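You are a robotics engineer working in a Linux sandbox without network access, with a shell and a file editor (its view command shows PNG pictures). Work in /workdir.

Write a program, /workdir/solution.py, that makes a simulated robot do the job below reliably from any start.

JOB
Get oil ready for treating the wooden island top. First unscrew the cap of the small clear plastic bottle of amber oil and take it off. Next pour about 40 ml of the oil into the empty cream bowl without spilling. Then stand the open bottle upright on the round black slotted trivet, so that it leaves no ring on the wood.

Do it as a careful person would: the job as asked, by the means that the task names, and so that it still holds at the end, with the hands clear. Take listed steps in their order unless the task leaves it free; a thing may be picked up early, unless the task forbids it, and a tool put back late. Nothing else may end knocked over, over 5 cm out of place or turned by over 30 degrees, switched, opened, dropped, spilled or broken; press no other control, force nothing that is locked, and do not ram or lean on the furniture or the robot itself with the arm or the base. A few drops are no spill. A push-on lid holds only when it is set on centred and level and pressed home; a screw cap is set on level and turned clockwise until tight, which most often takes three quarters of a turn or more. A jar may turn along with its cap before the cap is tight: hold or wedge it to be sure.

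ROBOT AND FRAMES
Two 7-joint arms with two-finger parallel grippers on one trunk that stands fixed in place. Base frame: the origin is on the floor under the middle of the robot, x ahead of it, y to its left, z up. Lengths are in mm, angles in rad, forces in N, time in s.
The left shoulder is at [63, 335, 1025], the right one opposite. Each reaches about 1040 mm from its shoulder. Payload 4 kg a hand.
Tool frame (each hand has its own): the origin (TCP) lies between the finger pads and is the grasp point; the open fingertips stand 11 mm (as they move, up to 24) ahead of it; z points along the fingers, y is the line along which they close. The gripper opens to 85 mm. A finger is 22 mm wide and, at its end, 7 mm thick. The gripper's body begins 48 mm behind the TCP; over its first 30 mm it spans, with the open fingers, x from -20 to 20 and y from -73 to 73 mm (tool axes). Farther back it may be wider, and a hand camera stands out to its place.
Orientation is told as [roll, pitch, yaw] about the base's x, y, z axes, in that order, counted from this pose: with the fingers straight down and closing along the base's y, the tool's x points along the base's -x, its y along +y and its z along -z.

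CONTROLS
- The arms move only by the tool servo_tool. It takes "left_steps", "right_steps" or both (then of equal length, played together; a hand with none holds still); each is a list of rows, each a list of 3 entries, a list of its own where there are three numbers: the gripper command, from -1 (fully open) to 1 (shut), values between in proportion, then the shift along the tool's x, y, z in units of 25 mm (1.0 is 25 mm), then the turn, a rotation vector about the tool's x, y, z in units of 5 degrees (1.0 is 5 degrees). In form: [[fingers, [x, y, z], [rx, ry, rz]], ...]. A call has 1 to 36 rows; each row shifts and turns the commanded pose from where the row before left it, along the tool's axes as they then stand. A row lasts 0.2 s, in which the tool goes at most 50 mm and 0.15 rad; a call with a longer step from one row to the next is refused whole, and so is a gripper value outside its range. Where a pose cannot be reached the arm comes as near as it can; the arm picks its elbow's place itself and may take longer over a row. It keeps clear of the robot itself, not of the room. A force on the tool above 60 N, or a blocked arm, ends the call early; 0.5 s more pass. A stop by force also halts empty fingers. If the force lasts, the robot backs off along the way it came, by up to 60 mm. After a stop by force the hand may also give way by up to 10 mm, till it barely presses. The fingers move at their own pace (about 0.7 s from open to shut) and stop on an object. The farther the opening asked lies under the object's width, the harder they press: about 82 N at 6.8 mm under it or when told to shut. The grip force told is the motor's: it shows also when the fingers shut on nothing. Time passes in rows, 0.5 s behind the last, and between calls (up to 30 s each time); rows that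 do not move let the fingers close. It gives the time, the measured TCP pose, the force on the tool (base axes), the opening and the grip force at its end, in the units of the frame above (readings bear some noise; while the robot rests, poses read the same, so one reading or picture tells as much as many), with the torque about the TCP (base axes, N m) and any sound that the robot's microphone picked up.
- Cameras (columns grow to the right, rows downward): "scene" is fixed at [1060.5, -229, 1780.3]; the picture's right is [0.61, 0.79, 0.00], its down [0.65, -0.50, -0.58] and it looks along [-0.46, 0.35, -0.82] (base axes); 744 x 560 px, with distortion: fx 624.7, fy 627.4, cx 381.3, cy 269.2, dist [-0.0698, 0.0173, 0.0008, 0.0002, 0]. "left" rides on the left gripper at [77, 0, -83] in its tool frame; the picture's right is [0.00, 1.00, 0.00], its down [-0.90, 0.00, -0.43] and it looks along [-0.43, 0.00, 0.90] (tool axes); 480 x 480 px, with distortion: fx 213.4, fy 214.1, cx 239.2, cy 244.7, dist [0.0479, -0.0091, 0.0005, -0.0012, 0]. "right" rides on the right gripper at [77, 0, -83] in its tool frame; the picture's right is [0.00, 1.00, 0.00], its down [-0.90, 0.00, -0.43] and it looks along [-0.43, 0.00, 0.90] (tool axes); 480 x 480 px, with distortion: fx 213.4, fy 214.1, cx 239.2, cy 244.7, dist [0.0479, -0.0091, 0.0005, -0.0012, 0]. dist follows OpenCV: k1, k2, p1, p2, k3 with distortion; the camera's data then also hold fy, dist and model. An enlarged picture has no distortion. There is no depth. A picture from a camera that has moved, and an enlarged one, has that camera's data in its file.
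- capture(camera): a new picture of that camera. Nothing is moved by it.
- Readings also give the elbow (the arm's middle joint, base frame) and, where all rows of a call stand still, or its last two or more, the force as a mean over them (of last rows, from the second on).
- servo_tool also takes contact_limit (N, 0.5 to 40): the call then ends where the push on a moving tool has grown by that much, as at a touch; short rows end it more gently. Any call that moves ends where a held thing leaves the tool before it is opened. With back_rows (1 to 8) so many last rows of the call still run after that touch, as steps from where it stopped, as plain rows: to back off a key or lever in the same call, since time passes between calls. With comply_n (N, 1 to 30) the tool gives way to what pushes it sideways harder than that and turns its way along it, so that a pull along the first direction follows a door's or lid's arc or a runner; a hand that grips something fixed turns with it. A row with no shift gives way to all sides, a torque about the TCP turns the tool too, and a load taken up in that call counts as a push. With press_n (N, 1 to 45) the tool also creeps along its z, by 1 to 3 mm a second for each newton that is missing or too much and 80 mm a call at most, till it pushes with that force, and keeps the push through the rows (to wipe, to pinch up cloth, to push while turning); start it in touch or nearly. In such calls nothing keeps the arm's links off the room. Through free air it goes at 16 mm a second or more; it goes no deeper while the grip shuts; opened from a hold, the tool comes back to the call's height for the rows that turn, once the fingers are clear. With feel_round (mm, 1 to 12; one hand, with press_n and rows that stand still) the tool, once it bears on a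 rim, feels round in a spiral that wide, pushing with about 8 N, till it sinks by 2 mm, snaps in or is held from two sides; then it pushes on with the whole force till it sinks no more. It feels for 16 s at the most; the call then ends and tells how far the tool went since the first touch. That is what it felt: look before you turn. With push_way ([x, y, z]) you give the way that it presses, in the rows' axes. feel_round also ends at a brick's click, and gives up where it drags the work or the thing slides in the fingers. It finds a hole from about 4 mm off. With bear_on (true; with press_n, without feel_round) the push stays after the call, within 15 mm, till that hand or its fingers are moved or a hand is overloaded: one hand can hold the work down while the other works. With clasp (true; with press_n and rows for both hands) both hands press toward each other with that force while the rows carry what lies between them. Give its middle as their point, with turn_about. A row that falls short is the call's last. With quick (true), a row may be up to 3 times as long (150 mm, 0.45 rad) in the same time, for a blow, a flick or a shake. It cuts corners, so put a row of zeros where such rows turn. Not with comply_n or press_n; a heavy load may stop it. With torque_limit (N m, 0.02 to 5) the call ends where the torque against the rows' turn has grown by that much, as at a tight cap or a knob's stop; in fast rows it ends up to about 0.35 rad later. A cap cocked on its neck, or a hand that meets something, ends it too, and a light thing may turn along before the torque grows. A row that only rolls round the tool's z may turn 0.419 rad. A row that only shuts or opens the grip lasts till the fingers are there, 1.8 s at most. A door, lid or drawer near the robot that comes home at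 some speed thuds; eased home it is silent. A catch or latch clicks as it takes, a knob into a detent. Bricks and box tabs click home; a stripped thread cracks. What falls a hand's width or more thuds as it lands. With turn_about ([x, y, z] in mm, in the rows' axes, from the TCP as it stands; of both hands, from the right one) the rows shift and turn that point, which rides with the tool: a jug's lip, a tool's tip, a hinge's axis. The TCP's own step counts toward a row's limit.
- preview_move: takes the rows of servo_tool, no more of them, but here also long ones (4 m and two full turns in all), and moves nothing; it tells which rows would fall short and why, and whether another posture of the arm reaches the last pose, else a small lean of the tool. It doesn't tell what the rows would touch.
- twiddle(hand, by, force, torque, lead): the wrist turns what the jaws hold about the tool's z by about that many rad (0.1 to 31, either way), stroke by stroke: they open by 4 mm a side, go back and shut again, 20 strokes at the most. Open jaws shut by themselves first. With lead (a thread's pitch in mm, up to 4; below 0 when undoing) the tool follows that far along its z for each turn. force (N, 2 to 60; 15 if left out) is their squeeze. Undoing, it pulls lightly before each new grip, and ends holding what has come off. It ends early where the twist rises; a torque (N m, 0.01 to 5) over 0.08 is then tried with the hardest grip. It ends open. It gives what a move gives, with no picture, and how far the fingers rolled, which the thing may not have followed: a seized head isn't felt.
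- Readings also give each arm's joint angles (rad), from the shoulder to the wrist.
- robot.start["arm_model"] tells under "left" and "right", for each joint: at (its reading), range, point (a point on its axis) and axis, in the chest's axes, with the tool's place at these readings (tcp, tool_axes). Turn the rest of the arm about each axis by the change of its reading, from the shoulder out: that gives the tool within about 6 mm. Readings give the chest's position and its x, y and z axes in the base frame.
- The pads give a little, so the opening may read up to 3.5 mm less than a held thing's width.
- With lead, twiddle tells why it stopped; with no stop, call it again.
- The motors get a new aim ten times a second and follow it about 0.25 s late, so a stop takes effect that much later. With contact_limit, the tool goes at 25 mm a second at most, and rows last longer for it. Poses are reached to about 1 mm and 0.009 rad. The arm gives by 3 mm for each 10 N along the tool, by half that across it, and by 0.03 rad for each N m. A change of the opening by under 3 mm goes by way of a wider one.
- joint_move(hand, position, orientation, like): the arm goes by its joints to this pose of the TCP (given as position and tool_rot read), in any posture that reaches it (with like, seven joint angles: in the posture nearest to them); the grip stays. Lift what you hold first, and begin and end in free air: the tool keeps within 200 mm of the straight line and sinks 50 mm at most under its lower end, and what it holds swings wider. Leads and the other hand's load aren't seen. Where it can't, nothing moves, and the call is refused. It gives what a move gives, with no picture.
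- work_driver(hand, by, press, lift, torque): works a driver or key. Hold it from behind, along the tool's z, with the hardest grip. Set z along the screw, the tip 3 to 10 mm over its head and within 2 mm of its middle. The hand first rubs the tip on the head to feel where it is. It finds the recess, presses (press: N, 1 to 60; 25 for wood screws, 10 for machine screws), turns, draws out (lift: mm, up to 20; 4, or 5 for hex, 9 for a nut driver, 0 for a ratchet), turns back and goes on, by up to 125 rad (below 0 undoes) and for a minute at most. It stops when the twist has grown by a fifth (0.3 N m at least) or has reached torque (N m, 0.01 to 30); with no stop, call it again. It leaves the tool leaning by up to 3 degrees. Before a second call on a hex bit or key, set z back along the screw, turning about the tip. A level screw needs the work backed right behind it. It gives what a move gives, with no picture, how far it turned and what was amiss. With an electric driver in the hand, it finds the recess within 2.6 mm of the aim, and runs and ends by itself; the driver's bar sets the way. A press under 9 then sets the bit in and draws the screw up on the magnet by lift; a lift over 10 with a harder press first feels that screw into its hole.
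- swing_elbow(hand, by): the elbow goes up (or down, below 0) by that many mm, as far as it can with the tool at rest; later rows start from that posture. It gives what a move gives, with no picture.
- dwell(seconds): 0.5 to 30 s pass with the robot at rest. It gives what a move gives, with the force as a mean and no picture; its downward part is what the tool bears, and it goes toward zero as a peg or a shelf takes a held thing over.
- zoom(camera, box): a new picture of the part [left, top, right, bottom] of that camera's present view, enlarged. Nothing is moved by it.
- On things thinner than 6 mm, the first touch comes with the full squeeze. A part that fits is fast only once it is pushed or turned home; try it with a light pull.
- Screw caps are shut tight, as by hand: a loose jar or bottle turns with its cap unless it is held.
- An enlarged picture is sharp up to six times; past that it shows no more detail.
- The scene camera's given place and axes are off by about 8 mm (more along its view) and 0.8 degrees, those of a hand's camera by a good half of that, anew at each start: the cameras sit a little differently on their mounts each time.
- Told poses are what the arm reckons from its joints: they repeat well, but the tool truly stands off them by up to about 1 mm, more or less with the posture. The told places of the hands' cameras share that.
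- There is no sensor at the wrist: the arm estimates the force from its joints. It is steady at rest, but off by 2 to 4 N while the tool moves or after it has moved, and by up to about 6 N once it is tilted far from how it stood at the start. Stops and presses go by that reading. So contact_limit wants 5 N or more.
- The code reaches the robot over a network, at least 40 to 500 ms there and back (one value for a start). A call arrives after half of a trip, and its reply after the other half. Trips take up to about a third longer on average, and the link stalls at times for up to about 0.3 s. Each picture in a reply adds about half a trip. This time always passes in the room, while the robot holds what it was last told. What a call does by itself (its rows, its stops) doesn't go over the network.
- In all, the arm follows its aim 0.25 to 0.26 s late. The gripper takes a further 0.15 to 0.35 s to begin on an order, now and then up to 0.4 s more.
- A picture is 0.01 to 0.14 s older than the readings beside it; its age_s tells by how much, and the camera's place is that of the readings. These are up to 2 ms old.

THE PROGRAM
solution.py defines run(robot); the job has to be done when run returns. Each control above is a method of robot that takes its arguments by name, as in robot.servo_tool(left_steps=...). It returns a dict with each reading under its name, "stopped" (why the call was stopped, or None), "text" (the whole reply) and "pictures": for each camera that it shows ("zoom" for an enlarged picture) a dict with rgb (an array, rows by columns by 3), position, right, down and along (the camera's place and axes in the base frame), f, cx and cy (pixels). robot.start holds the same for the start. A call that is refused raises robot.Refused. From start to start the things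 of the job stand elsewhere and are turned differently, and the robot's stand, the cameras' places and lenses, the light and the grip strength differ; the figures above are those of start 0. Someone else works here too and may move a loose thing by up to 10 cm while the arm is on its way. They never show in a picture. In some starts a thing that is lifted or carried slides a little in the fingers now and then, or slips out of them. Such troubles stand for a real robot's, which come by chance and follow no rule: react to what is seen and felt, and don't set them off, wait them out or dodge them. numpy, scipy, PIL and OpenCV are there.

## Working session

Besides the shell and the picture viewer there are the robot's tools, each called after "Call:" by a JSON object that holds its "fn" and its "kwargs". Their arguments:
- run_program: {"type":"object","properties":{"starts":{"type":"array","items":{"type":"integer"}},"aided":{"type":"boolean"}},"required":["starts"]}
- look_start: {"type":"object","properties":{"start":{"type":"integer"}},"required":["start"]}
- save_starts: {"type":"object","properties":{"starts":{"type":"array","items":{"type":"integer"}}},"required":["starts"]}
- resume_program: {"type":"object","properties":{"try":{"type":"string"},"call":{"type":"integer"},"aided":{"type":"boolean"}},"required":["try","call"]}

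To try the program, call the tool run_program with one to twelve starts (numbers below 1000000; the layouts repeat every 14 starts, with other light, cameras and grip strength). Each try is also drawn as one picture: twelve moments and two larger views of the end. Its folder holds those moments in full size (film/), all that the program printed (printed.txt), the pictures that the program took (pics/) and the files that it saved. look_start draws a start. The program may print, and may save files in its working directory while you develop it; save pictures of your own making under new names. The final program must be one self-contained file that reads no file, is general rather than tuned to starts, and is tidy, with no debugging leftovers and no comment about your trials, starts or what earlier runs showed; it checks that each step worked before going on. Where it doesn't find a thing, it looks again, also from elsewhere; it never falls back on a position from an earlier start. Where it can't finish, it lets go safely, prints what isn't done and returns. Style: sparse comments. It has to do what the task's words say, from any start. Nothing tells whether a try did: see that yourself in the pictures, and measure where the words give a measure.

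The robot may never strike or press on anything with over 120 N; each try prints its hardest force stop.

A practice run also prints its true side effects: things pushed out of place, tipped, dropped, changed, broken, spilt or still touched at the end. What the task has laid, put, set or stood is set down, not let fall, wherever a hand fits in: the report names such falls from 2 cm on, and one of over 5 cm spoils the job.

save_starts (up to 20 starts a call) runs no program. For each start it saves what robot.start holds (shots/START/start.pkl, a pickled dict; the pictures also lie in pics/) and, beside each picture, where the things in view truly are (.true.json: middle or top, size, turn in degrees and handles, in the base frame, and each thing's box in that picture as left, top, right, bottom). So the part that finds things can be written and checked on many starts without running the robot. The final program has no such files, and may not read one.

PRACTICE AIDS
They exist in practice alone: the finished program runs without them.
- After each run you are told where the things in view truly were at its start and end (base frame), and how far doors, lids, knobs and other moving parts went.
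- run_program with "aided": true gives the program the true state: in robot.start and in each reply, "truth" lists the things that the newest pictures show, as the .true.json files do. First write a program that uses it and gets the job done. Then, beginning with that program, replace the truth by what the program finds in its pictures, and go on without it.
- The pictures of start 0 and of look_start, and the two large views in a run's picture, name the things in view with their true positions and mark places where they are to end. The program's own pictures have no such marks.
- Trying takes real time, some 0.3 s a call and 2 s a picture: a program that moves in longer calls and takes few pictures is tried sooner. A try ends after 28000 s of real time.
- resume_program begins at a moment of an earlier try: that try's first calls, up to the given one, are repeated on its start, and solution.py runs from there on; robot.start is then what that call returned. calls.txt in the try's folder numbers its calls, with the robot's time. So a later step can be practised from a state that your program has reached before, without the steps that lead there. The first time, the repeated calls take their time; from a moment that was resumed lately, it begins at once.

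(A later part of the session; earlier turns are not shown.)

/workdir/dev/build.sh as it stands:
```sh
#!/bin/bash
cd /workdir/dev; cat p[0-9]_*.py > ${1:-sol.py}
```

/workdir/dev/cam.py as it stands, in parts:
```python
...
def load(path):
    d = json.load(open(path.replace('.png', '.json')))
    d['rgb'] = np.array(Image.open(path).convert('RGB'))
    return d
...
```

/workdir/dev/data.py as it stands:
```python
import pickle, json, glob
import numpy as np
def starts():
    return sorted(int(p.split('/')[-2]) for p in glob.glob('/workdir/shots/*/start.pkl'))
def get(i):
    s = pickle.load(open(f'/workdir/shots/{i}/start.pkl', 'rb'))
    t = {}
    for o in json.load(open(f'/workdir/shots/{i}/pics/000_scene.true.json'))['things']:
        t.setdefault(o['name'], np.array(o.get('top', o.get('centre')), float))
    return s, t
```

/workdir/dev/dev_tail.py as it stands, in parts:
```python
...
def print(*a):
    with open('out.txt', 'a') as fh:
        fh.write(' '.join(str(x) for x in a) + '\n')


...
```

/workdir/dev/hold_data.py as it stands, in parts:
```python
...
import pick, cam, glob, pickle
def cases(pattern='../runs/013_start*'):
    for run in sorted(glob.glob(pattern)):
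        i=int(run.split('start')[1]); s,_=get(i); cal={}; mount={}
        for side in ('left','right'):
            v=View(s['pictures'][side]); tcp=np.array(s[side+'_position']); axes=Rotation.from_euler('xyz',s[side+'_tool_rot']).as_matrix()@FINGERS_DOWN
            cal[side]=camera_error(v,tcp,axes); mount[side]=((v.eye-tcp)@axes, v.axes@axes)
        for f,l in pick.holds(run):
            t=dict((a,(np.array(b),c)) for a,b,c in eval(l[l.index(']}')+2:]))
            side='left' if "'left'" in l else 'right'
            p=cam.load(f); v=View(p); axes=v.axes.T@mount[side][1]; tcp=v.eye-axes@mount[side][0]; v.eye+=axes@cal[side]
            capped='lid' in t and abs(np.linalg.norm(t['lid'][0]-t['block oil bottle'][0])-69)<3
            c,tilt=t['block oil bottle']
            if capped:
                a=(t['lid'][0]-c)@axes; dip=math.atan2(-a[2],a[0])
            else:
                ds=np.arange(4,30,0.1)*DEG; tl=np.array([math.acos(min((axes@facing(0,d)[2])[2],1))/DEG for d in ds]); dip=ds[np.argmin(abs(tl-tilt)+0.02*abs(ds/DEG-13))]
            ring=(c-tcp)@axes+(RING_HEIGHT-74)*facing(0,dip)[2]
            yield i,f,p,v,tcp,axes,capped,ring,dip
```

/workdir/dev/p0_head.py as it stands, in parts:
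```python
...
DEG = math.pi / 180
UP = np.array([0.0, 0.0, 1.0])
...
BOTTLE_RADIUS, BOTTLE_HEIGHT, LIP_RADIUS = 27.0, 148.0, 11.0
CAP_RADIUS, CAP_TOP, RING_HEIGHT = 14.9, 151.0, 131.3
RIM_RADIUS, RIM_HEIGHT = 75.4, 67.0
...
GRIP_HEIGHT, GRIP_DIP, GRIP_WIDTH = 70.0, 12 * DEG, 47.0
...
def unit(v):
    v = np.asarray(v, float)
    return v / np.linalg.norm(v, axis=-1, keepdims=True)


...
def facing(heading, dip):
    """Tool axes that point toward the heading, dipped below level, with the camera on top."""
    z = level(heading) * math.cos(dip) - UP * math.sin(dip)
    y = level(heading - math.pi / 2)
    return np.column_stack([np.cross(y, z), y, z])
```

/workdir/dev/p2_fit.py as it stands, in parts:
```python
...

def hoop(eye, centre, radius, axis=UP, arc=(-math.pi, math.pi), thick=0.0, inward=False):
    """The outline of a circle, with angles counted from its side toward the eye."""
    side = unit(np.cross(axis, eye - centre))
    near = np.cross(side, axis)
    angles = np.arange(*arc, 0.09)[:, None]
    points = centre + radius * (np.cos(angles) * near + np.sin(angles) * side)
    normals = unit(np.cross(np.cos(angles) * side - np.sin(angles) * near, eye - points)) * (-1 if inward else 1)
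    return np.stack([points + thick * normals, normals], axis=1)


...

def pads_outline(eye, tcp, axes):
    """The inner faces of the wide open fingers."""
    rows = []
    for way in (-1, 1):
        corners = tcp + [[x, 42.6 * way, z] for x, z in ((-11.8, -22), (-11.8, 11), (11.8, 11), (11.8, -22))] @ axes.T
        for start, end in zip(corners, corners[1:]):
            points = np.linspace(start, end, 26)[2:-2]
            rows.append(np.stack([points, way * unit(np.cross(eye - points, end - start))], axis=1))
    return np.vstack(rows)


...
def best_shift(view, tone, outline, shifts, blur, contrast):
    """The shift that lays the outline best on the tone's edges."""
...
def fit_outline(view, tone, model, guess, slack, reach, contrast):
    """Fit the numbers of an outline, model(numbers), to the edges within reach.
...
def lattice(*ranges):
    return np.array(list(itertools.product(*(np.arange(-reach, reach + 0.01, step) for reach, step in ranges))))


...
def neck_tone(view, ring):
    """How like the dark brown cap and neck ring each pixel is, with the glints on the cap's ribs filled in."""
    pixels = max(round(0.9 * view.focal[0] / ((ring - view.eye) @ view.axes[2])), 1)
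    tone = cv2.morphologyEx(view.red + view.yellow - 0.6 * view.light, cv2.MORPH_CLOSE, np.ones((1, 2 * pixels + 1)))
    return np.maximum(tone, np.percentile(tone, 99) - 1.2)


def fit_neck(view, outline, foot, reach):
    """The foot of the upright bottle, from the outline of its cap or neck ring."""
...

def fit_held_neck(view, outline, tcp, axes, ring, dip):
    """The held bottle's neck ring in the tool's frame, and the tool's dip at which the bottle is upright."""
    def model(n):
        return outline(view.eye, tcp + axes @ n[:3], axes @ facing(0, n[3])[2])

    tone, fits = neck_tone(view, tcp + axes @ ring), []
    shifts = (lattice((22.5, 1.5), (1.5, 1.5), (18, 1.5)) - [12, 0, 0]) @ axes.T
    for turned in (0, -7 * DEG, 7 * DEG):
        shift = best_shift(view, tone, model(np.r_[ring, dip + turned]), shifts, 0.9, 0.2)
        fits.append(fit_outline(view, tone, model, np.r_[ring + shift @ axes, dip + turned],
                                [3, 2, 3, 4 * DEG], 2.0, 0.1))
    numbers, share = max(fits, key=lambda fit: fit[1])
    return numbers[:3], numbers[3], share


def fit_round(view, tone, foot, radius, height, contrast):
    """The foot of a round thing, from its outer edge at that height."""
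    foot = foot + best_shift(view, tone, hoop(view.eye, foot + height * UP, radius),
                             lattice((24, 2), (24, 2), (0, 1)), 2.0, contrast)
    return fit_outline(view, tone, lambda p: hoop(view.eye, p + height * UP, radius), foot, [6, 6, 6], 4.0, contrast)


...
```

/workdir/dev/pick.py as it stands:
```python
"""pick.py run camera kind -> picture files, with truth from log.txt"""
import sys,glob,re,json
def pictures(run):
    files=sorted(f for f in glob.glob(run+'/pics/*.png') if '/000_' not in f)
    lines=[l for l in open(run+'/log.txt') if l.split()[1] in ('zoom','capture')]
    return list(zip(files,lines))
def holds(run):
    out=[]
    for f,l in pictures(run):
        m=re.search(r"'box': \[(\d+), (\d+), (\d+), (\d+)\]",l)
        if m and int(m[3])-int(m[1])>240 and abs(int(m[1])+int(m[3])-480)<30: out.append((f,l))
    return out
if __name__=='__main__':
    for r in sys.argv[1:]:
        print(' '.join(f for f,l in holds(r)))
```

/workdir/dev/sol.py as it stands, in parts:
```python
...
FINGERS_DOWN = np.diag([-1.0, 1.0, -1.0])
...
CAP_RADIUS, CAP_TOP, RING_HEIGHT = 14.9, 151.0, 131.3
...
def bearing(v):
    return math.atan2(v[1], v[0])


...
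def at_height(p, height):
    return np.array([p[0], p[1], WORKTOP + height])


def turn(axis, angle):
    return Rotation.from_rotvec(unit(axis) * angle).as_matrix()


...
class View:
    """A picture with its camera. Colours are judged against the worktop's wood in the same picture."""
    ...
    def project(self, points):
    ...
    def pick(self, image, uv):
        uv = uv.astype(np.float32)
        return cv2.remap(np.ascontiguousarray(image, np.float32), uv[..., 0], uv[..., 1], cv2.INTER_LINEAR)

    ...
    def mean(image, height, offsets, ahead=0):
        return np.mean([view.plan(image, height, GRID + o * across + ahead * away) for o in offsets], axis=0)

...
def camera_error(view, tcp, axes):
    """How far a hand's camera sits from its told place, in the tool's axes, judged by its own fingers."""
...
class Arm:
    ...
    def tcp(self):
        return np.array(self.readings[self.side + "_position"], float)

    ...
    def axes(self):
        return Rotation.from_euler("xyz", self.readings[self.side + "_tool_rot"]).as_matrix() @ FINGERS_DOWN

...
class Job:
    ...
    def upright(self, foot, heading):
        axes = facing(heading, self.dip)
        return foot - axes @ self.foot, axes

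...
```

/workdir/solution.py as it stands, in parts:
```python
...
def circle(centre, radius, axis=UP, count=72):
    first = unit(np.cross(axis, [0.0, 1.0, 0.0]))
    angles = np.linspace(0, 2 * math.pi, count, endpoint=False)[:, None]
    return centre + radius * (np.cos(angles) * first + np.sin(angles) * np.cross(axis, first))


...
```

View /tmp/a.png

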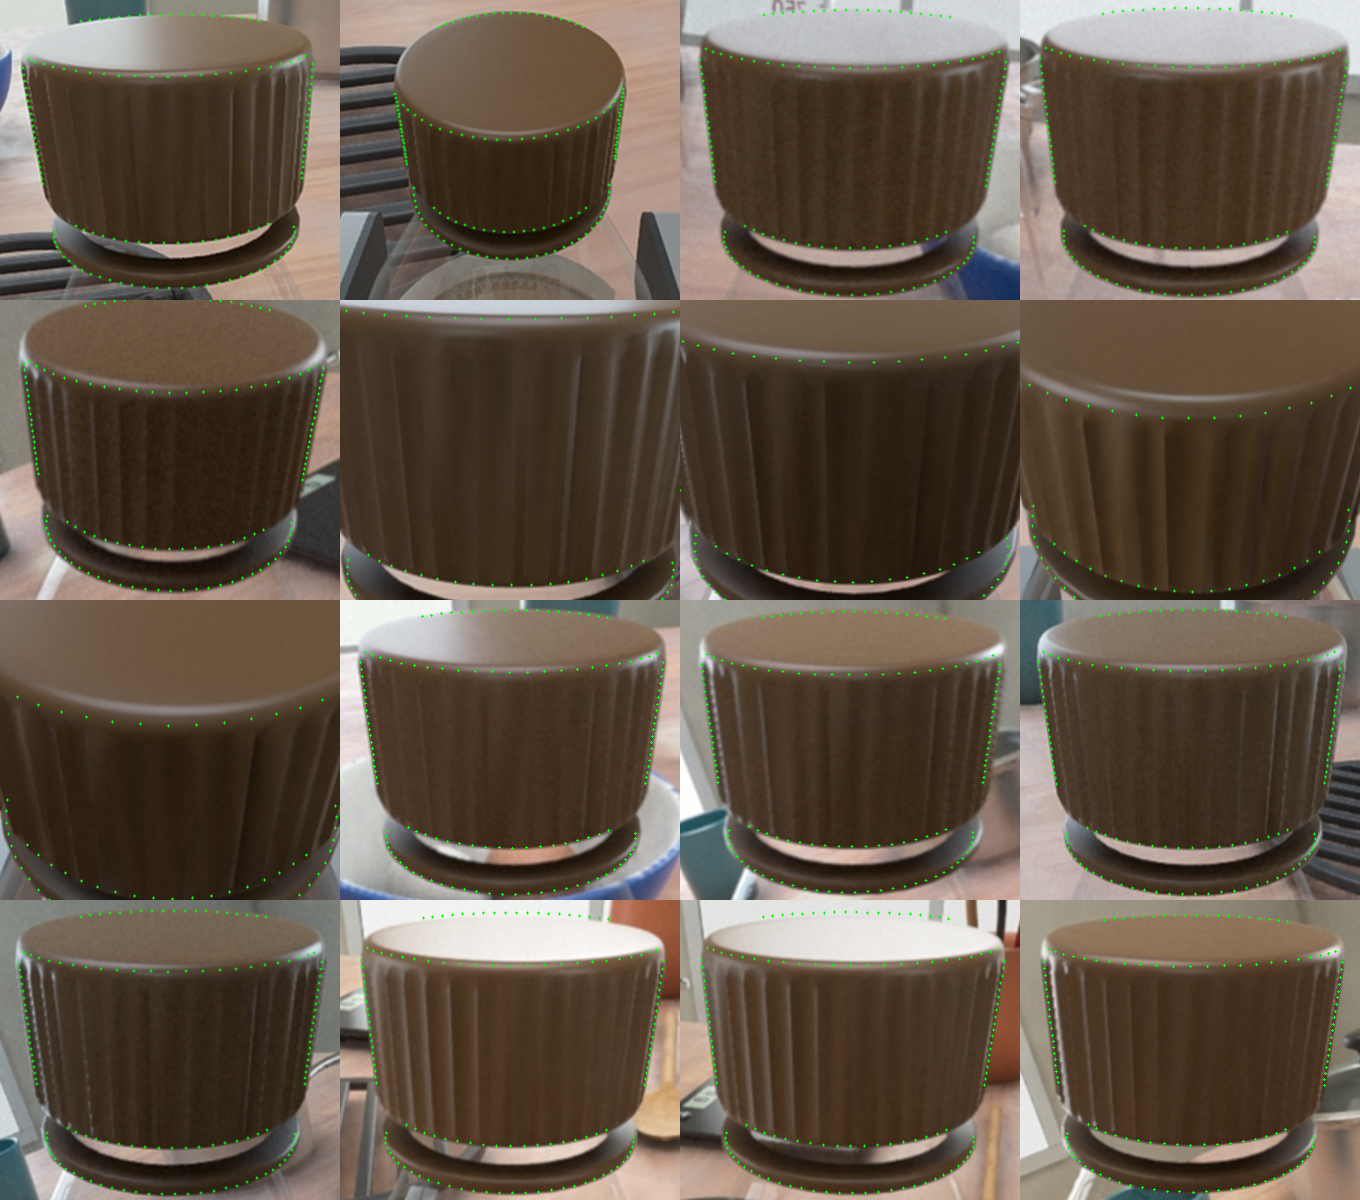

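```bash
cd /workdir/dev && python3 - <<'E'
s=open('p2_fit.py').read()
a=s.index('def hoop'); b=s.index('def pads_outline')
s=s[:a]+'''def hoop(eye, centre, radius, axis=UP, arc=(-math.pi, math.pi), inward=False):
    """The outline of a circle, with angles counted from its side toward the eye."""
    side = unit(np.cross(axis, eye - centre))
    near = np.cross(side, axis)
    angles = np.arange(*arc, 0.09)[:, None]
    points = centre + radius * (np.cos(angles) * near + np.sin(angles) * side)
    normals = unit(np.cross(np.cos(angles) * side - np.sin(angles) * near, eye - points))
    return np.stack([points, -normals if inward else normals], axis=1)


def hoops(eye, ring, axis, arcs):
    return np.vstack([hoop(eye, ring + height * axis, radius, axis, arc, inward) for radius, height, arc, inward in arcs])


def ring_outline(eye, ring, axis=UP):
    return hoops(eye, ring, axis, [(14.6, -1.9, (-1.5, 1.5), False), (14.7, -0.8, (1.65, 4.65), False),
                                   (11.9, 0.0, (-1.3, 1.3), True), (11.8, -2.2, (1.85, 4.45), True)])


def cap_outline(eye, ring, axis=UP):
    across = np.cross(axis, eye - ring)
    side, lean = unit(across), CAP_RADIUS / np.linalg.norm(across)
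    normals = [lean * np.cross(side, axis) + way * math.sqrt(1 - lean ** 2) * side for way in (-1, 1)]
    flanks = [[ring + CAP_RADIUS * normal + height * axis, normal]
              for normal in normals for height in np.linspace(5, 17, 20)]
    return np.vstack([flanks, hoops(eye, ring, axis, [(14.6, -1.9, (-1.5, 1.5), False), (14.5, 3.2, (-0.8, 0.8), False),
                                                      (15.0, 18.8, (-1.0, 1.0), True), (14.1, 18.8, (2.3, 4.0), False)])])


'''+s[b:]
open('p2_fit.py','w').write(s)
s=open('p0_head.py').read()
s=s.replace("14.9, 151.0, 131.3","14.8, 151.0, 131.3")
open('p0_head.py','w').write(s)
E
./build.sh && cat > t_hold.py <<'E'
from hold_data import *
import time
np.set_printoptions(precision=1,suppress=True,linewidth=200)
E=[]
for i,f,p,v,tcp,axes,capped,ring,dip in cases():
    t0=time.time()
    r,d,s=fit_held_neck(v,cap_outline if capped else ring_outline,tcp,axes,61.3*facing(0,GRIP_DIP)[2],GRIP_DIP)
    dt=time.time()-t0
    so=fit_held_neck(v,ring_outline if capped else cap_outline,tcp,axes,61.3*facing(0,GRIP_DIP)[2],GRIP_DIP)[2]
    e=[capped,*(r-ring),(d-dip)/DEG,s*100,so*100]; E.append(e)
    if abs(np.array(e[1:5])).max()>3 or s-so<0.2: print(i,f[-12:],np.array(e))
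E=np.array(E)
for k in (0,1): print(k,E[E[:,0]==k].mean(0),E[E[:,0]==k].std(0),E[E[:,0]==k].min(0),E[E[:,0]==k].max(0),dt)
E
python3 t_hold.py; python3 t_cap.py | grep -v '|'
```

```text
3 016_zoom.png [ 1.  -2.7 -1.3  1.1 -7.5 85.1 27.8]
3 018_zoom.png [ 1.  -2.  -1.3  1.1 -7.5 85.1 31.7]
3 021_zoom.png [ 1.  -2.7 -0.9  1.4 -7.5 85.8 32.5]
3 109_zoom.png [ 1.  -4.4  2.1  2.8 -3.3 59.  43.7]
7 135_zoom.png [ 0.  -1.5  1.4 -0.3 -2.5 56.3 41. ]
9 018_zoom.png [ 1.  -4.8  0.5  3.4 -9.5 74.6 47.6]
9 020_zoom.png [  1.   -5.3   0.    4.8 -10.   70.1  50.8]
0 [ 0.  -0.4  1.   0.3 -0.3 85.8 34.2] [0.  1.3 0.8 1.1 0.9 8.6 3. ] [ 0.  -2.3 -0.5 -1.2 -2.5 56.3 29.1] [ 0.   1.9  2.2  2.8  1.1 97.6 41. ] 0.11594319343566895
1 [ 1.  -1.3  0.5  0.9 -0.9 79.9 41.1] [0.  1.4 1.1 1.2 3.4 7.8 7.5] [  1.   -5.3  -1.8  -1.  -10.   59.   27.8] [ 1.   0.4  2.2  4.8  2.2 91.  52.4] 0.11594319343566895
../runs/013_start4/pics/015_zoom.png [ 6.9 -1.1 -2.8] 0.7164179104477612
../runs/013_start4/pics/022_zoom.png [ 6.7 -0.8 -2.8] 0.7313432835820896
../runs/013_start5/pics/022_zoom.png [-0.4  0.7  3.9] 0.8134328358208955
../runs/013_start5/pics/036_zoom.png [-0.8  0.8  4.1] 0.8134328358208955
../runs/013_start8/pics/012_zoom.png [ 3.7 -1.3 -1.2] 0.7388059701492538
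86 [-0.2 -0.3  0.2  0.9] [1.5 1.  1.5 0.1] 0.7089552238805971 0.15074515342712402
[ 0.  -0.4  1.   0.   0.9] [0.  1.4 0.8 1.5 0.1]
[ 1.  -1.4  0.5  0.   0.8] [0.  1.8 1.1 2.8 0.1]
```

```bash
cd /workdir/dev && python3 - <<'E'
s=open('p2_fit.py').read()
a=s.index('def fit_held_neck'); b=s.index('def fit_round')
s=s[:a]+'''def fit_held_neck(view, outline, tcp, axes, ring, dip):
    """The held bottle's neck ring in the tool's frame, and the tool's dip at which the bottle is upright.

    A bottle that slides also swivels about the line between the pads, so its lean follows from the ring's place.
    """
    def model(n):
        return outline(view.eye, tcp + axes @ n[:3], axes @ facing(0, dip_with(n))[2])

    def dip_with(n):
        return math.atan2(pivot[2] + n[3] - n[2], n[0] - pivot[0])

    axis = facing(0, dip)[2]
    pivot, tone = ring - (ring @ axis) * axis, neck_tone(view, tcp + axes @ ring)
    numbers = np.r_[ring, 0]
    for shifts in (lattice((24, 1.5), (1.5, 1.5), (18, 1.5)) - [15, 0, 0], lattice((4, 1), (2, 1), (4, 1))):
        numbers[:3] += best_shift(view, tone, model(numbers), shifts @ axes.T, 0.8, 0.2) @ axes
    numbers, share = fit_outline(view, tone, model, numbers, [3, 2, 3, 0.4], 1.5, 0.1)
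    return numbers[:3], dip_with(numbers), share


'''+s[b:]
open('p2_fit.py','w').write(s)
E
./build.sh && cat > t_hold.py <<'E'
from hold_data import *
import time
np.set_printoptions(precision=1,suppress=True,linewidth=200)
E=[];last=None
for i,f,p,v,tcp,axes,capped,ring,dip in cases():
    if last!=i:
        foot,sh=fit_neck(v,cap_outline,at_height(tcp,0),15); r0,d0=(foot+RING_HEIGHT*UP-tcp)@axes,GRIP_DIP; last=i
        print('ref',i,r0-ring,sh)
    t0=time.time()
    r,d,s=fit_held_neck(v,cap_outline if capped else ring_outline,tcp,axes,r0,d0)
    dt=time.time()-t0
    so=fit_held_neck(v,ring_outline if capped else cap_outline,tcp,axes,r0,d0)[2]
    e=[capped,*(r-ring),(d-dip)/DEG,s*100,so*100]; E.append(e)
    if abs(np.array(e[1:5])).max()>3 or s-so<0.2: print(i,f[-12:],np.array(e))
E=np.array(E)
for k in (0,1): print(k,E[E[:,0]==k].mean(0),E[E[:,0]==k].std(0),E[E[:,0]==k].min(0),E[E[:,0]==k].max(0),dt)
E
python3 t_hold.py
```

```text
ref 11 [-0.7 -1.7 -1.1] 0.7686567164179104
ref 13 [-0.7  0.8  0.8] 0.8432835820895522
ref 3 [-0.5 -0.9 -0.1] 0.7686567164179104
3 120_zoom.png [ 1.   2.  -0.8 -0.6  4.1 48.5 27.8]
ref 7 [-0.6  1.4  0.2] 0.8208955223880597
7 135_zoom.png [  0.   -3.2   1.8  20.  -18.6  38.9  28.4]
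ref 8 [0.1 1.5 0.8] 0.8880597014925373
ref 9 [-1.2 -0.2 -0.3] 0.6716417910447762
9 018_zoom.png [ 1.  -3.4  0.5  3.9 -3.3 59.  34.1]
9 020_zoom.png [ 1.  -1.6  2.5 -2.   1.4 39.6 46.8]
0 [ 0.  -0.5  1.   1.8 -0.9 82.4 23. ] [ 0.   1.3  0.8  4.7  4.6 12.1  5.3] [  0.   -3.2  -0.5  -0.3 -18.6  38.9  12.7] [ 0.   1.8  2.2 20.   2.  95.2 32.8] 0.051508426666259766
1 [ 1.  -0.8  0.6  0.5  0.4 72.9 34.6] [ 0.   0.9  1.1  1.   1.2 11.1  7.7] [ 1.  -3.4 -1.8 -2.  -3.3 39.6 25.4] [ 1.   2.   2.5  3.9  4.1 88.1 50. ] 0.051508426666259766
```

```bash
cd /workdir/dev && python3 - <<'E'
s=open('p2_fit.py').read()
a=s.index('def fit_held_neck'); b=s.index('def fit_round')
s=s[:a]+'''def fit_held_neck(view, outline, tcp, axes, ring, dip):
    """The held bottle's neck ring in the tool's frame, and the tool's dip at which the bottle is upright.

    A bottle in the fingers may slide along itself and swivel about the line between the pads.
    """
    def placed(n):
        axis = facing(0, n[3])[2]
        return n[:3] @ [axis, [0, 1, 0], np.cross(axis, [0, 1, 0])], axis

    def model(n):
        return outline(view.eye, tcp + axes @ placed(n)[0], axes @ placed(n)[1])

    tone, fits = neck_tone(view, tcp + axes @ ring), []
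    held = ring @ turn([0, 1, 0], dip)
    shifts = lattice((24, 1), (1.5, 1.5), (3, 1)) - [15, 0, 0]
    for tried in dip + np.array([0, -5, 5, 10, 15]) * DEG:
        frame = axes @ turn([0, 1, 0], tried)
        shift = best_shift(view, tone, model(np.r_[held, tried]), shifts @ frame.T, 0.7, 0.2) @ frame
        fits.append(fit_outline(view, tone, model, np.r_[held + shift, tried], [2, 2, 1, 1.5 * DEG], 1.5, 0.1))
    numbers, share = max(fits, key=lambda fit: fit[1] - 0.3 * abs(fit[0][3] - dip) - 0.01 * abs(fit[0][2] - held[2]))
    return placed(numbers)[0], numbers[3], share


'''+s[b:]
open('p2_fit.py','w').write(s)
E
./build.sh; python3 t_hold.py
```

```text
ref 11 [-0.7 -1.7 -1.1] 0.7686567164179104
ref 13 [-0.7  0.8  0.8] 0.8432835820895522
13 023_zoom.png [ 1.  -1.5  0.8  3.3 -1.  65.7 41.3]
ref 3 [-0.5 -0.9 -0.1] 0.7686567164179104
3 109_zoom.png [ 1.  -7.6  2.1  4.5  0.1 48.5 29.4]
ref 7 [-0.6  1.4  0.2] 0.8208955223880597
ref 8 [0.1 1.5 0.8] 0.8880597014925373
ref 9 [-1.2 -0.2 -0.3] 0.6716417910447762
9 018_zoom.png [ 1.  -2.6 -0.2  0.8 -3.2 64.2 44.4]
9 020_zoom.png [ 1.  -4.   0.3  4.3 -4.6 56.7 47.6]
0 [ 0.  -0.4  1.   0.6  0.2 84.9 28.7] [0.  1.3 0.8 0.8 0.6 5.4 4.3] [ 0.  -2.4 -0.5 -0.7 -0.7 75.4 23.9] [ 0.   1.9  2.2  2.7  1.5 96.8 41.8] 0.12032556533813477
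1 [ 1.  -1.1  0.5  0.8  0.  74.  41.7] [0.  1.5 1.  1.2 1.2 9.4 6.4] [ 1.  -7.6 -1.8 -1.  -4.6 48.5 27. ] [ 1.   0.4  2.2  4.5  1.7 88.1 50.8] 0.12032556533813477
```

```bash
cd /workdir/dev && cat > t_hold2.py <<'E'
from hold_data import *
ims=[];last=None
for i,f,p,v,tcp,axes,capped,ring,dip in cases():
    if last!=i:
        foot,sh=fit_neck(v,cap_outline,at_height(tcp,0),15); r0,d0=(foot+RING_HEIGHT*UP-tcp)@axes,GRIP_DIP; last=i
    if (i,f[-12:-9]) not in [(13,'023'),(3,'109'),(9,'018'),(9,'020')]: continue
    r,d,s=fit_held_neck(v,cap_outline,tcp,axes,r0,d0)
    px=v.project(cap_outline(v.eye,tcp+axes@r,axes@facing(0,d)[2])[:,0]); m=px.mean(0)
    tone=neck_tone(v,tcp+axes@r0); t=((tone-tone.min())/(tone.max()-tone.min())*255).astype(np.uint8)
    col=[]
    for im in (p['rgb'].copy(),np.dstack([t]*3)):
        im=np.ascontiguousarray(im)
        for u in px: cv2.circle(im,(int(u[0]+.5),int(u[1]+.5)),1,(0,255,0),-1)
        col.append(cv2.getRectSubPix(im,(340,300),(float(m[0]),float(m[1]))))
    ims.append(np.vstack(col))
cv2.imwrite('/tmp/a.png',np.hstack(ims)[...,::-1])
E
python3 t_hold2.py
```

```text
(no output)
```

View /tmp/a.png

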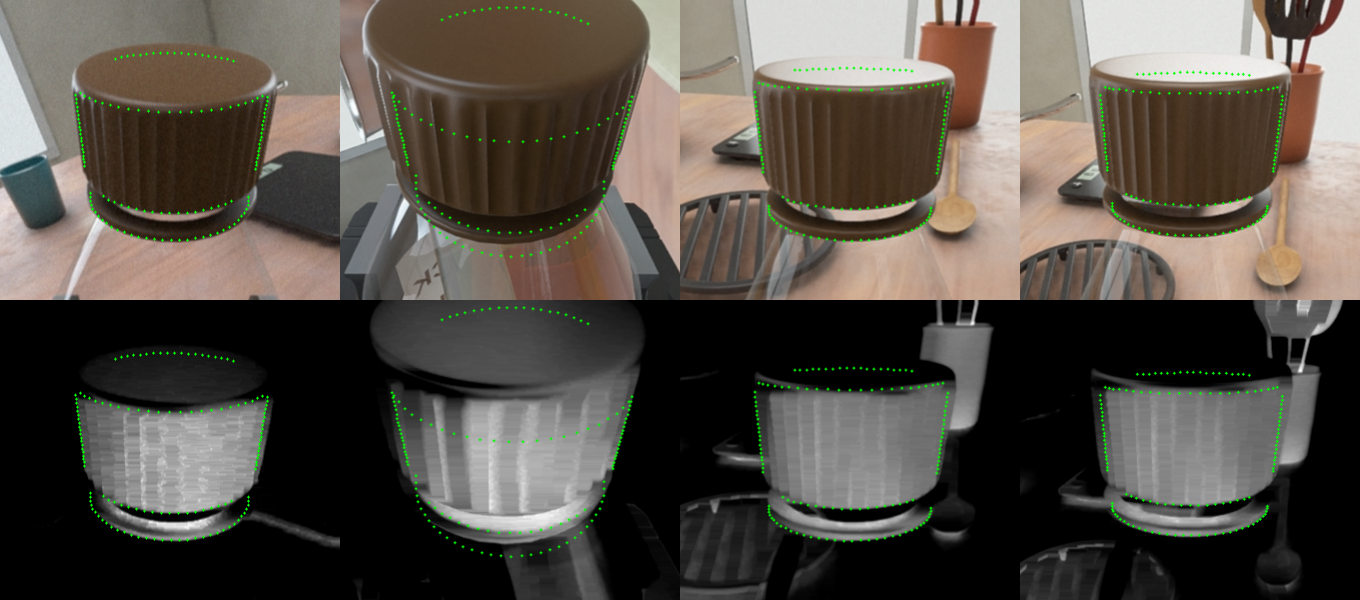

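```bash
cd /workdir/dev && cat > t_tone.py <<'E'
from hold_data import *
import sol, re
np.set_printoptions(precision=1,suppress=True,linewidth=200)
C=list(cases())
T=[]
for run in sorted(glob.glob('../runs/013_start*')):
    i=int(run.split('start')[1]); s,_=get(i); cal={}; mount={}
    for side in ('left','right'):
        v=View(s['pictures'][side]); tcp=np.array(s[side+'_position']); axes=Rotation.from_euler('xyz',s[side+'_tool_rot']).as_matrix()@FINGERS_DOWN
        cal[side]=camera_error(v,tcp,axes); mount[side]=((v.eye-tcp)@axes, v.axes@axes)
    holds=dict(pick.holds(run))
    for f,l in pick.pictures(run):
        if 'zoom' not in f or f in holds: continue
        t=dict((a,(np.array(b),c)) for a,b,c in eval(l[l.index(']}')+2:]))
        if not('lid' in t and abs(t['lid'][0][2]-1058)<1.5 and int(l.split()[0])<45): continue
        side='left' if "'left'" in l else 'right'
        v=View(cam.load(f)); axes=v.axes.T@mount[side][1]; v.eye+=axes@cal[side]
        T.append((v,at_height(t['lid'][0],0)))
def make(clip,wl=0.6,close=0.9):
    def neck_tone(view, ring):
        pixels = max(round(close * view.focal[0] / ((ring - view.eye) @ view.axes[2])), 1)
        tone = cv2.morphologyEx(view.red + view.yellow - wl * view.light, cv2.MORPH_CLOSE, np.ones((1, 2 * pixels + 1)))
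        return clip(tone).astype(np.float32)
    return neck_tone
V={'old':make(lambda t:np.maximum(t,np.percentile(t,99)-1.2)),
 '0-1.2':make(lambda t:np.clip(t,0,1.2)),'0.2-1.2':make(lambda t:np.clip(t,.2,1.2)),'0.2-1.5':make(lambda t:np.clip(t,.2,1.5)),
 '0-1':make(lambda t:np.clip(t,0,1.0)),'0.3-1':make(lambda t:np.clip(t,.3,1.0)*1.3),
 'tanh':make(lambda t:0.7*np.tanh((t-0.6)/0.6)),
 'rel':make(lambda t:1.5*np.clip(t/np.percentile(t,96),0.1,0.8)),
 'rel2':make(lambda t:1.5*np.clip(t/np.percentile(t,96),0.2,0.85)),
}
for name,fn in V.items():
    sol.neck_tone=fn; E=[];last=None
    for i,f,p,v,tcp,axes,capped,ring,dip in C:
        if last!=i:
            foot,sh=sol.fit_neck(v,cap_outline,at_height(tcp,0),15); r0,d0=(foot+RING_HEIGHT*UP-tcp)@axes,GRIP_DIP; last=i
        r,d,s=sol.fit_held_neck(v,cap_outline if capped else ring_outline,tcp,axes,r0,d0)
        so=sol.fit_held_neck(v,ring_outline if capped else cap_outline,tcp,axes,r0,d0)[2]
        E.append([capped,*(r-ring),(d-dip)/DEG,s*100,(s-so)*100])
    E=np.array(E); rng=np.random.default_rng(0); F=[]
    for v,true in T:
        foot,share=sol.fit_neck(v,cap_outline,true+[*rng.uniform(-9,9,2),0],15); F.append([*(turn(UP,-bearing(v.axes[2]))@(foot-true)),share*100])
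    F=np.array(F)
    print(name.ljust(8),*[(abs(E[E[:,0]==k,1:5]).max(0),E[E[:,0]==k,5:].min(0)) for k in (0,1)],'table',F[:,:3].std(0),abs(F[:,:3]).max(0),F[:,3].min().round())
E
python3 t_tone.py | sed 's/array//g'
```

```text
old      (([2.4, 2.2, 2.7, 1.5]), ([75.4, 36. ])) (([7.6, 2.2, 4.5, 4.6]), ([48.5,  9.1])) table [1.5 1.  1.5] [6.9 2.4 4.1] 71.0
0-1.2    (([2.4, 2.2, 2.5, 1.4]), ([73., 36.])) (([1.9, 2.3, 1.6, 2.1]), ([56.7, 12.3])) table [1.5 1.  1.4] [6.9 2.4 3.4] 72.0
0.2-1.2  (([2.5, 2.2, 2.5, 1.6]), ([65.9, 30.5])) (([2.6, 2.2, 1.9, 3.7]), ([55.2,  7.6])) table [1.8 0.9 1.4] [8.6 2.4 3.1] 72.0
0.2-1.5  (([2.5, 2.2, 4.6, 1.7]), ([65.9, 32.8])) (([4.1, 2.2, 4.5, 4.6]), ([56. ,  8.4])) table [1.8 0.9 1.4] [8.6 2.4 3.5] 72.0
0-1      (([2.4, 2.2, 2.6, 1.4]), ([74.6, 37.5])) (([1.9, 2.3, 1.1, 1.7]), ([60.4, 19.7])) table [1.2 1.  1.3] [6.8 2.4 3.4] 72.0
0.3-1    (([2.7, 2.2, 2.3, 1.7]), ([58.7, 25.1])) (([4.1, 2.3, 3.9, 5.8]), ([59. , 15.3])) table [1.8 0.9 1.3] [8.6 2.4 2.8] 70.0
tanh     (([2.5, 2.2, 2.5, 1.4]), ([74.6, 35.2])) (([5. , 2.3, 6. , 6.1]), ([60.4, 14.4])) table [1.5 0.9 1.3] [6.9 2.4 3.1] 72.0
rel      (([2.5, 2.2, 3.1, 1.6]), ([69. , 37.3])) (([1.9, 2.3, 1.6, 2. ]), ([56.7, 13.9])) table [1.  1.  1.4] [2.9 2.5 3.5] 69.0
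rel2     (([2.5, 2.2, 3.5, 1.6]), ([70.6, 32.1])) (([2.1, 2.2, 1.9, 3.2]), ([55.2, 10. ])) table [1.1 1.  1.3] [3.7 2.5 3.1] 71.0
```

```bash
cd /workdir/dev && python3 - <<'E'
s=open('t_tone.py').read()
a=s.index("V={"); b=s.index("for name,fn")
s=s[:a]+"""V={'0-.8':make(lambda t:np.clip(t,0,.8)*1.3),'-.1-.9':make(lambda t:np.clip(t,-.1,.9)),'0-.9':make(lambda t:np.clip(t,0,.9)*1.2),'rel.7':make(lambda t:1.5*np.clip(t/np.percentile(t,96),0.0,0.7)),
'relmax':make(lambda t:np.clip(t/np.percentile(t,97)/0.7,0.05,1))}
"""+s[b:]
open('t_tone.py','w').write(s)
E
python3 t_tone.py | sed 's/array//g'
```

```text
0-.8     (([2.5, 2.1, 2.5, 1.7]), ([77.8, 34.5])) (([1.9, 2.3, 1.4, 3.2]), ([59.7, 22.9])) table [1.  1.  1.3] [3.9 2.5 3.5] 70.0
-.1-.9   (([2.6, 2.2, 2.4, 1.7]), ([77.8, 35.3])) (([1.9, 2.3, 1.4, 1.5]), ([61.2, 19.9])) table [1.  1.  1.3] [4.  2.4 3.5] 71.0
0-.9     (([2.6, 2.2, 2.6, 1.4]), ([75.4, 36.1])) (([1.9, 2.3, 1.1, 3.3]), ([60.4, 18.8])) table [1.  1.  1.3] [3.8 2.5 3.5] 72.0
rel.7    (([2.4, 2.2, 2.7, 1.8]), ([66.7, 40.5])) (([1.9, 2.3, 1.4, 3.8]), ([59.7, 22.2])) table [1.  1.  1.4] [3.  2.5 3.8] 64.0
relmax   (([2.5, 2.2, 3. , 1.7]), ([66.7, 40.7])) (([1.9, 2.3, 1.3, 1.5]), ([58.2, 19.3])) table [0.9 1.  1.3] [2.9 2.5 3.5] 69.0
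```

```bash
cd /workdir/dev && python3 - <<'E'
s=open('p2_fit.py').read()
s=s.replace("return np.maximum(tone, np.percentile(tone, 99) - 1.2)","return np.clip(tone, -0.1, 0.9)")
open('p2_fit.py','w').write(s)
E
./build.sh
python3 - <<'E'
from data import get
s,_=get(0); print(s['arm_model']['left']['range'], s['arm_model']['right']['range'])
E
cat ../runs/013_start11/out.txt | head -12; grep -v "zoom\|capture" ../runs/013_start11/log.txt | cut -c1-130 | head -9; echo; cat ../runs/013_start8/out.txt | cut -c1-110| head -70
```

```text
[[-3.05433, 3.05433], [-2.19911, 2.19911], [-3.05433, 3.05433], [0.03491, 2.53073], [-3.05433, 3.05433], [-2.04204, 2.04204], [-3.05433, 3.05433]] [[-3.05433, 3.05433], [-2.19911, 2.19911], [-3.05433, 3.05433], [0.03491, 2.53073], [-3.05433, 3.05433], [-2.04204, 2.04204], [-3.05433, 3.05433]]
    [truth] block oil bottle [634. -63. 989.] 0
    [truth] prep bowl [916. 249. 949.] 0
    [truth] trivet [789. -28. 933.] None
    [truth] lid [ 634.  -63. 1058.] 0
holder left [624. -48. 915.] [920. 260. 915.] [792. -20. 915.]
  lookout [636. -60. 915.] heading -19.286243829198217 -34.28624382919821
  cap [633.  -57.2 914.3] share 0.77
  cap [628.8 -56.8 915.6] share 0.80
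  cap [629.5 -57.5 915.2] share 0.77
    [truth] block oil bottle [636. -60. 989.] 1
  hold 0.5 -4.8 2.6 share 0.63 width 52.8
    [truth] block oil bottle [634. -58. 989.] 1
1 servo_tool t=3.7 left [350.4, 137.8, 1193.8] q=[0.756, 0.093, 0.204, 1.288, -0.019, 1.766, 0.038] F=[-0.5, -0.3, 0.5] w=85.2 Non
2 servo_tool t=7.1 right [349.1, -139.7, 1216.2] q=[0.829, 0.099, 0.298, 1.21, -0.031, 1.84, 0.04] F=[-1.1, 0.9, -1.7] w=85.2 None
3 servo_tool t=9.4 right [430.4, -334.9, 1195.4] q=[0.635, -0.286, 0.44, 1.724, 0.227, 1.162, -0.216] F=[-2.1, 2.9, -0.3] w=85.2 N
4 servo_tool t=13.5 left [501.3, -4.9, 1130.6] q=[0.644, 0.145, -0.349, 2.149, 1.981, 0.691, -2.283] F=[-0.7, 0.6, -0.7] w=85.2 No
7 servo_tool t=16.3 left [521.7, -17.5, 1009.9] q=[0.702, 0.602, -0.332, 2.316, 2.447, 1.279, -2.834] F=[-0.3, 0.8, 0.2] w=85.2 No
9 servo_tool t=18.1 left [585.4, -41.1, 994.2] q=[0.625, 0.695, -0.305, 2.136, 2.539, 1.18, -2.786] F=[-3.2, 1.0, 1.0] w=85.2 None
11 servo_tool t=19.7 left [630.0, -57.1, 985.5] q=[0.602, 0.754, -0.269, 2.0, 2.585, 1.091, -2.765] F=[-2.7, -0.6, 0.3] w=85.2 Non
12 servo_tool t=21.8 left [629.5, -57.4, 986.1] q=[0.606, 0.756, -0.267, 2.0, 2.587, 1.1, -2.761] F=[-3.1, -1.3, 0.3] w=52.8 None 
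14 servo_tool t=23.4 left [629.7, -56.9, 1016.1] q=[0.595, 0.684, -0.279, 1.991, 2.546, 1.03, -2.712] F=[-2.3, 0.9, -2.9] w=51.9 N

    [truth] block oil bottle [661.  11. 989.] 0
    [truth] prep bowl [793. 387. 949.] 0
    [truth] trivet [ 821. -220.  933.] None
    [truth] lid [ 661.   11. 1058.] 0
holder left [676.   0. 915.] [808. 360. 915.] [ 832. -236.  915.]
  lookout [668.   8. 915.] heading -28.617653356000055 -28.617653356000055
  cap [663.9   9.  915.3] share 0.99
  cap [661.1  10.5 917.3] share 0.84
  cap [661.3   9.8 916.8] share 0.74
  hold 1.3 -0.1 0.6 share 0.54 width 52.0
    [truth] block oil bottle [ 661.   11. 1019.] 0
  hold 1.8 -0.3 -0.1 share 0.67 width 52.0
    [truth] block oil bottle [ 660.   11. 1084.] 0
  hold 1.3 -0.2 0.9 share 0.61 width 52.0
    [truth] block oil bottle [ 649.  -39. 1084.] 18
  hold 1.1 -0.1 0.4 share 0.70 width 52.0
  hold 1.7 -0.4 -0.3 share 0.78 width 52.0
  twiddle it has come off its thread and is still held 29.6 3 -5.934
  cap width 29.6
  hold -0.2 -0.0 4.4 share 0.91 width 51.5
  cap spot [ 700. -336.  915.] 0.99842936
  cap down stopped in row 6 (right hand): the force [ 699.6 -336.2  941.8]
  bowl found [792. 380. 915.]
  bowl [793.9 384.9 914.2] share 0.72
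  hold -0.5 -0.2 5.5 share 0.84 width 51.5
  hold 0.6 -0.2 4.7 share 0.82 width 51.5
  bowl [793.9 385.5 913.6] share 0.70
  bowl [794.  385.1 913.9] share 0.66
   pool r 35.07 (35.00) share 0.75 tint 0.46 [ 0.  -0.4]
  tilt 83.38 (83.50) 8.644426173894429 False 105.7
  bowl [793.9 385.8 913.3] share 0.68
   pool r 35.53 (35.50) share 0.78 tint 0.54 [ 0.1 -0.6]
  tilt 83.38 (83.50) 10.028099231915272 True 111.6
  bowl [793.9 385.  914. ] share 0.69
   pool r 38.25 (38.25) share 0.78 tint 0.22 [ 0.1 -0. ]
  tilt 83.38 (83.50) 18.845595751779655 False 117.5
  bowl [793.9 385.9 913.2] share 0.68
   pool r 39.54 (39.50) share 0.64 tint 0.73 [-0.  -0.1]
  tilt 85.61 (85.38) 23.537771134148638 True 124.9
  bowl [793.9 385.2 913.9] share 0.72
   pool r 42.59 (42.75) share 0.78 tint 0.30 [0.  0.1]
  tilt 85.61 (85.38) 35.79378159308459 False 130.8
  bowl [793.9 386.  913.2] share 0.69
   pool r 42.66 (42.75) share 0.75 tint 0.30 [ 0.1 -0.3]
  tilt 85.61 (85.38) 36.104687864234705 False 136.9
  bowl [793.9 386.  913.1] share 0.69
   pool r 45.48 (45.25) share 0.72 tint 0.77 [ 0.  -0.6]
  tilt 85.99 (86.00) 49.19173890898617 True 143.8
  bowl [793.9 385.3 913.8] share 0.65
   pool r 44.35 (44.50) share 0.82 tint 0.32 [0. 0.]
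  tilt 85.99 (86.00) 43.749846130405246 False 149.7
  bowl [793.9 385.8 913.3] share 0.73
   pool r 44.19 (44.25) share 0.75 tint 0.32 [ 0.1 -0.1]
  tilt 85.99 (86.00) 43.021952118375 False 155.7
  hold 1.5 -0.3 2.3 share 0.86 width 51.5
  bowl [793.9 386.1 913.4] share 0.67
   pool r 44.21 (44.25) share 0.84 tint 0.33 [ 0.1 -0.3]
  POURED (np.float64(43.11212186580475), np.False_)
  trivet found [ 820. -224.  915.]
  trivet [ 821.1 -222.   913.8] share 0.89
  hold -0.6 -1.0 4.8 share 0.88 width 51.5
  trivet [ 821.2 -221.7  913.8] share 0.62
  down stopped in row 8 (left hand): the force  [ 821.7 -221.   932.9] [2.1, 1.1, -0.1]
  trivet [ 821.1 -221.7  913.8] share 0.60
```

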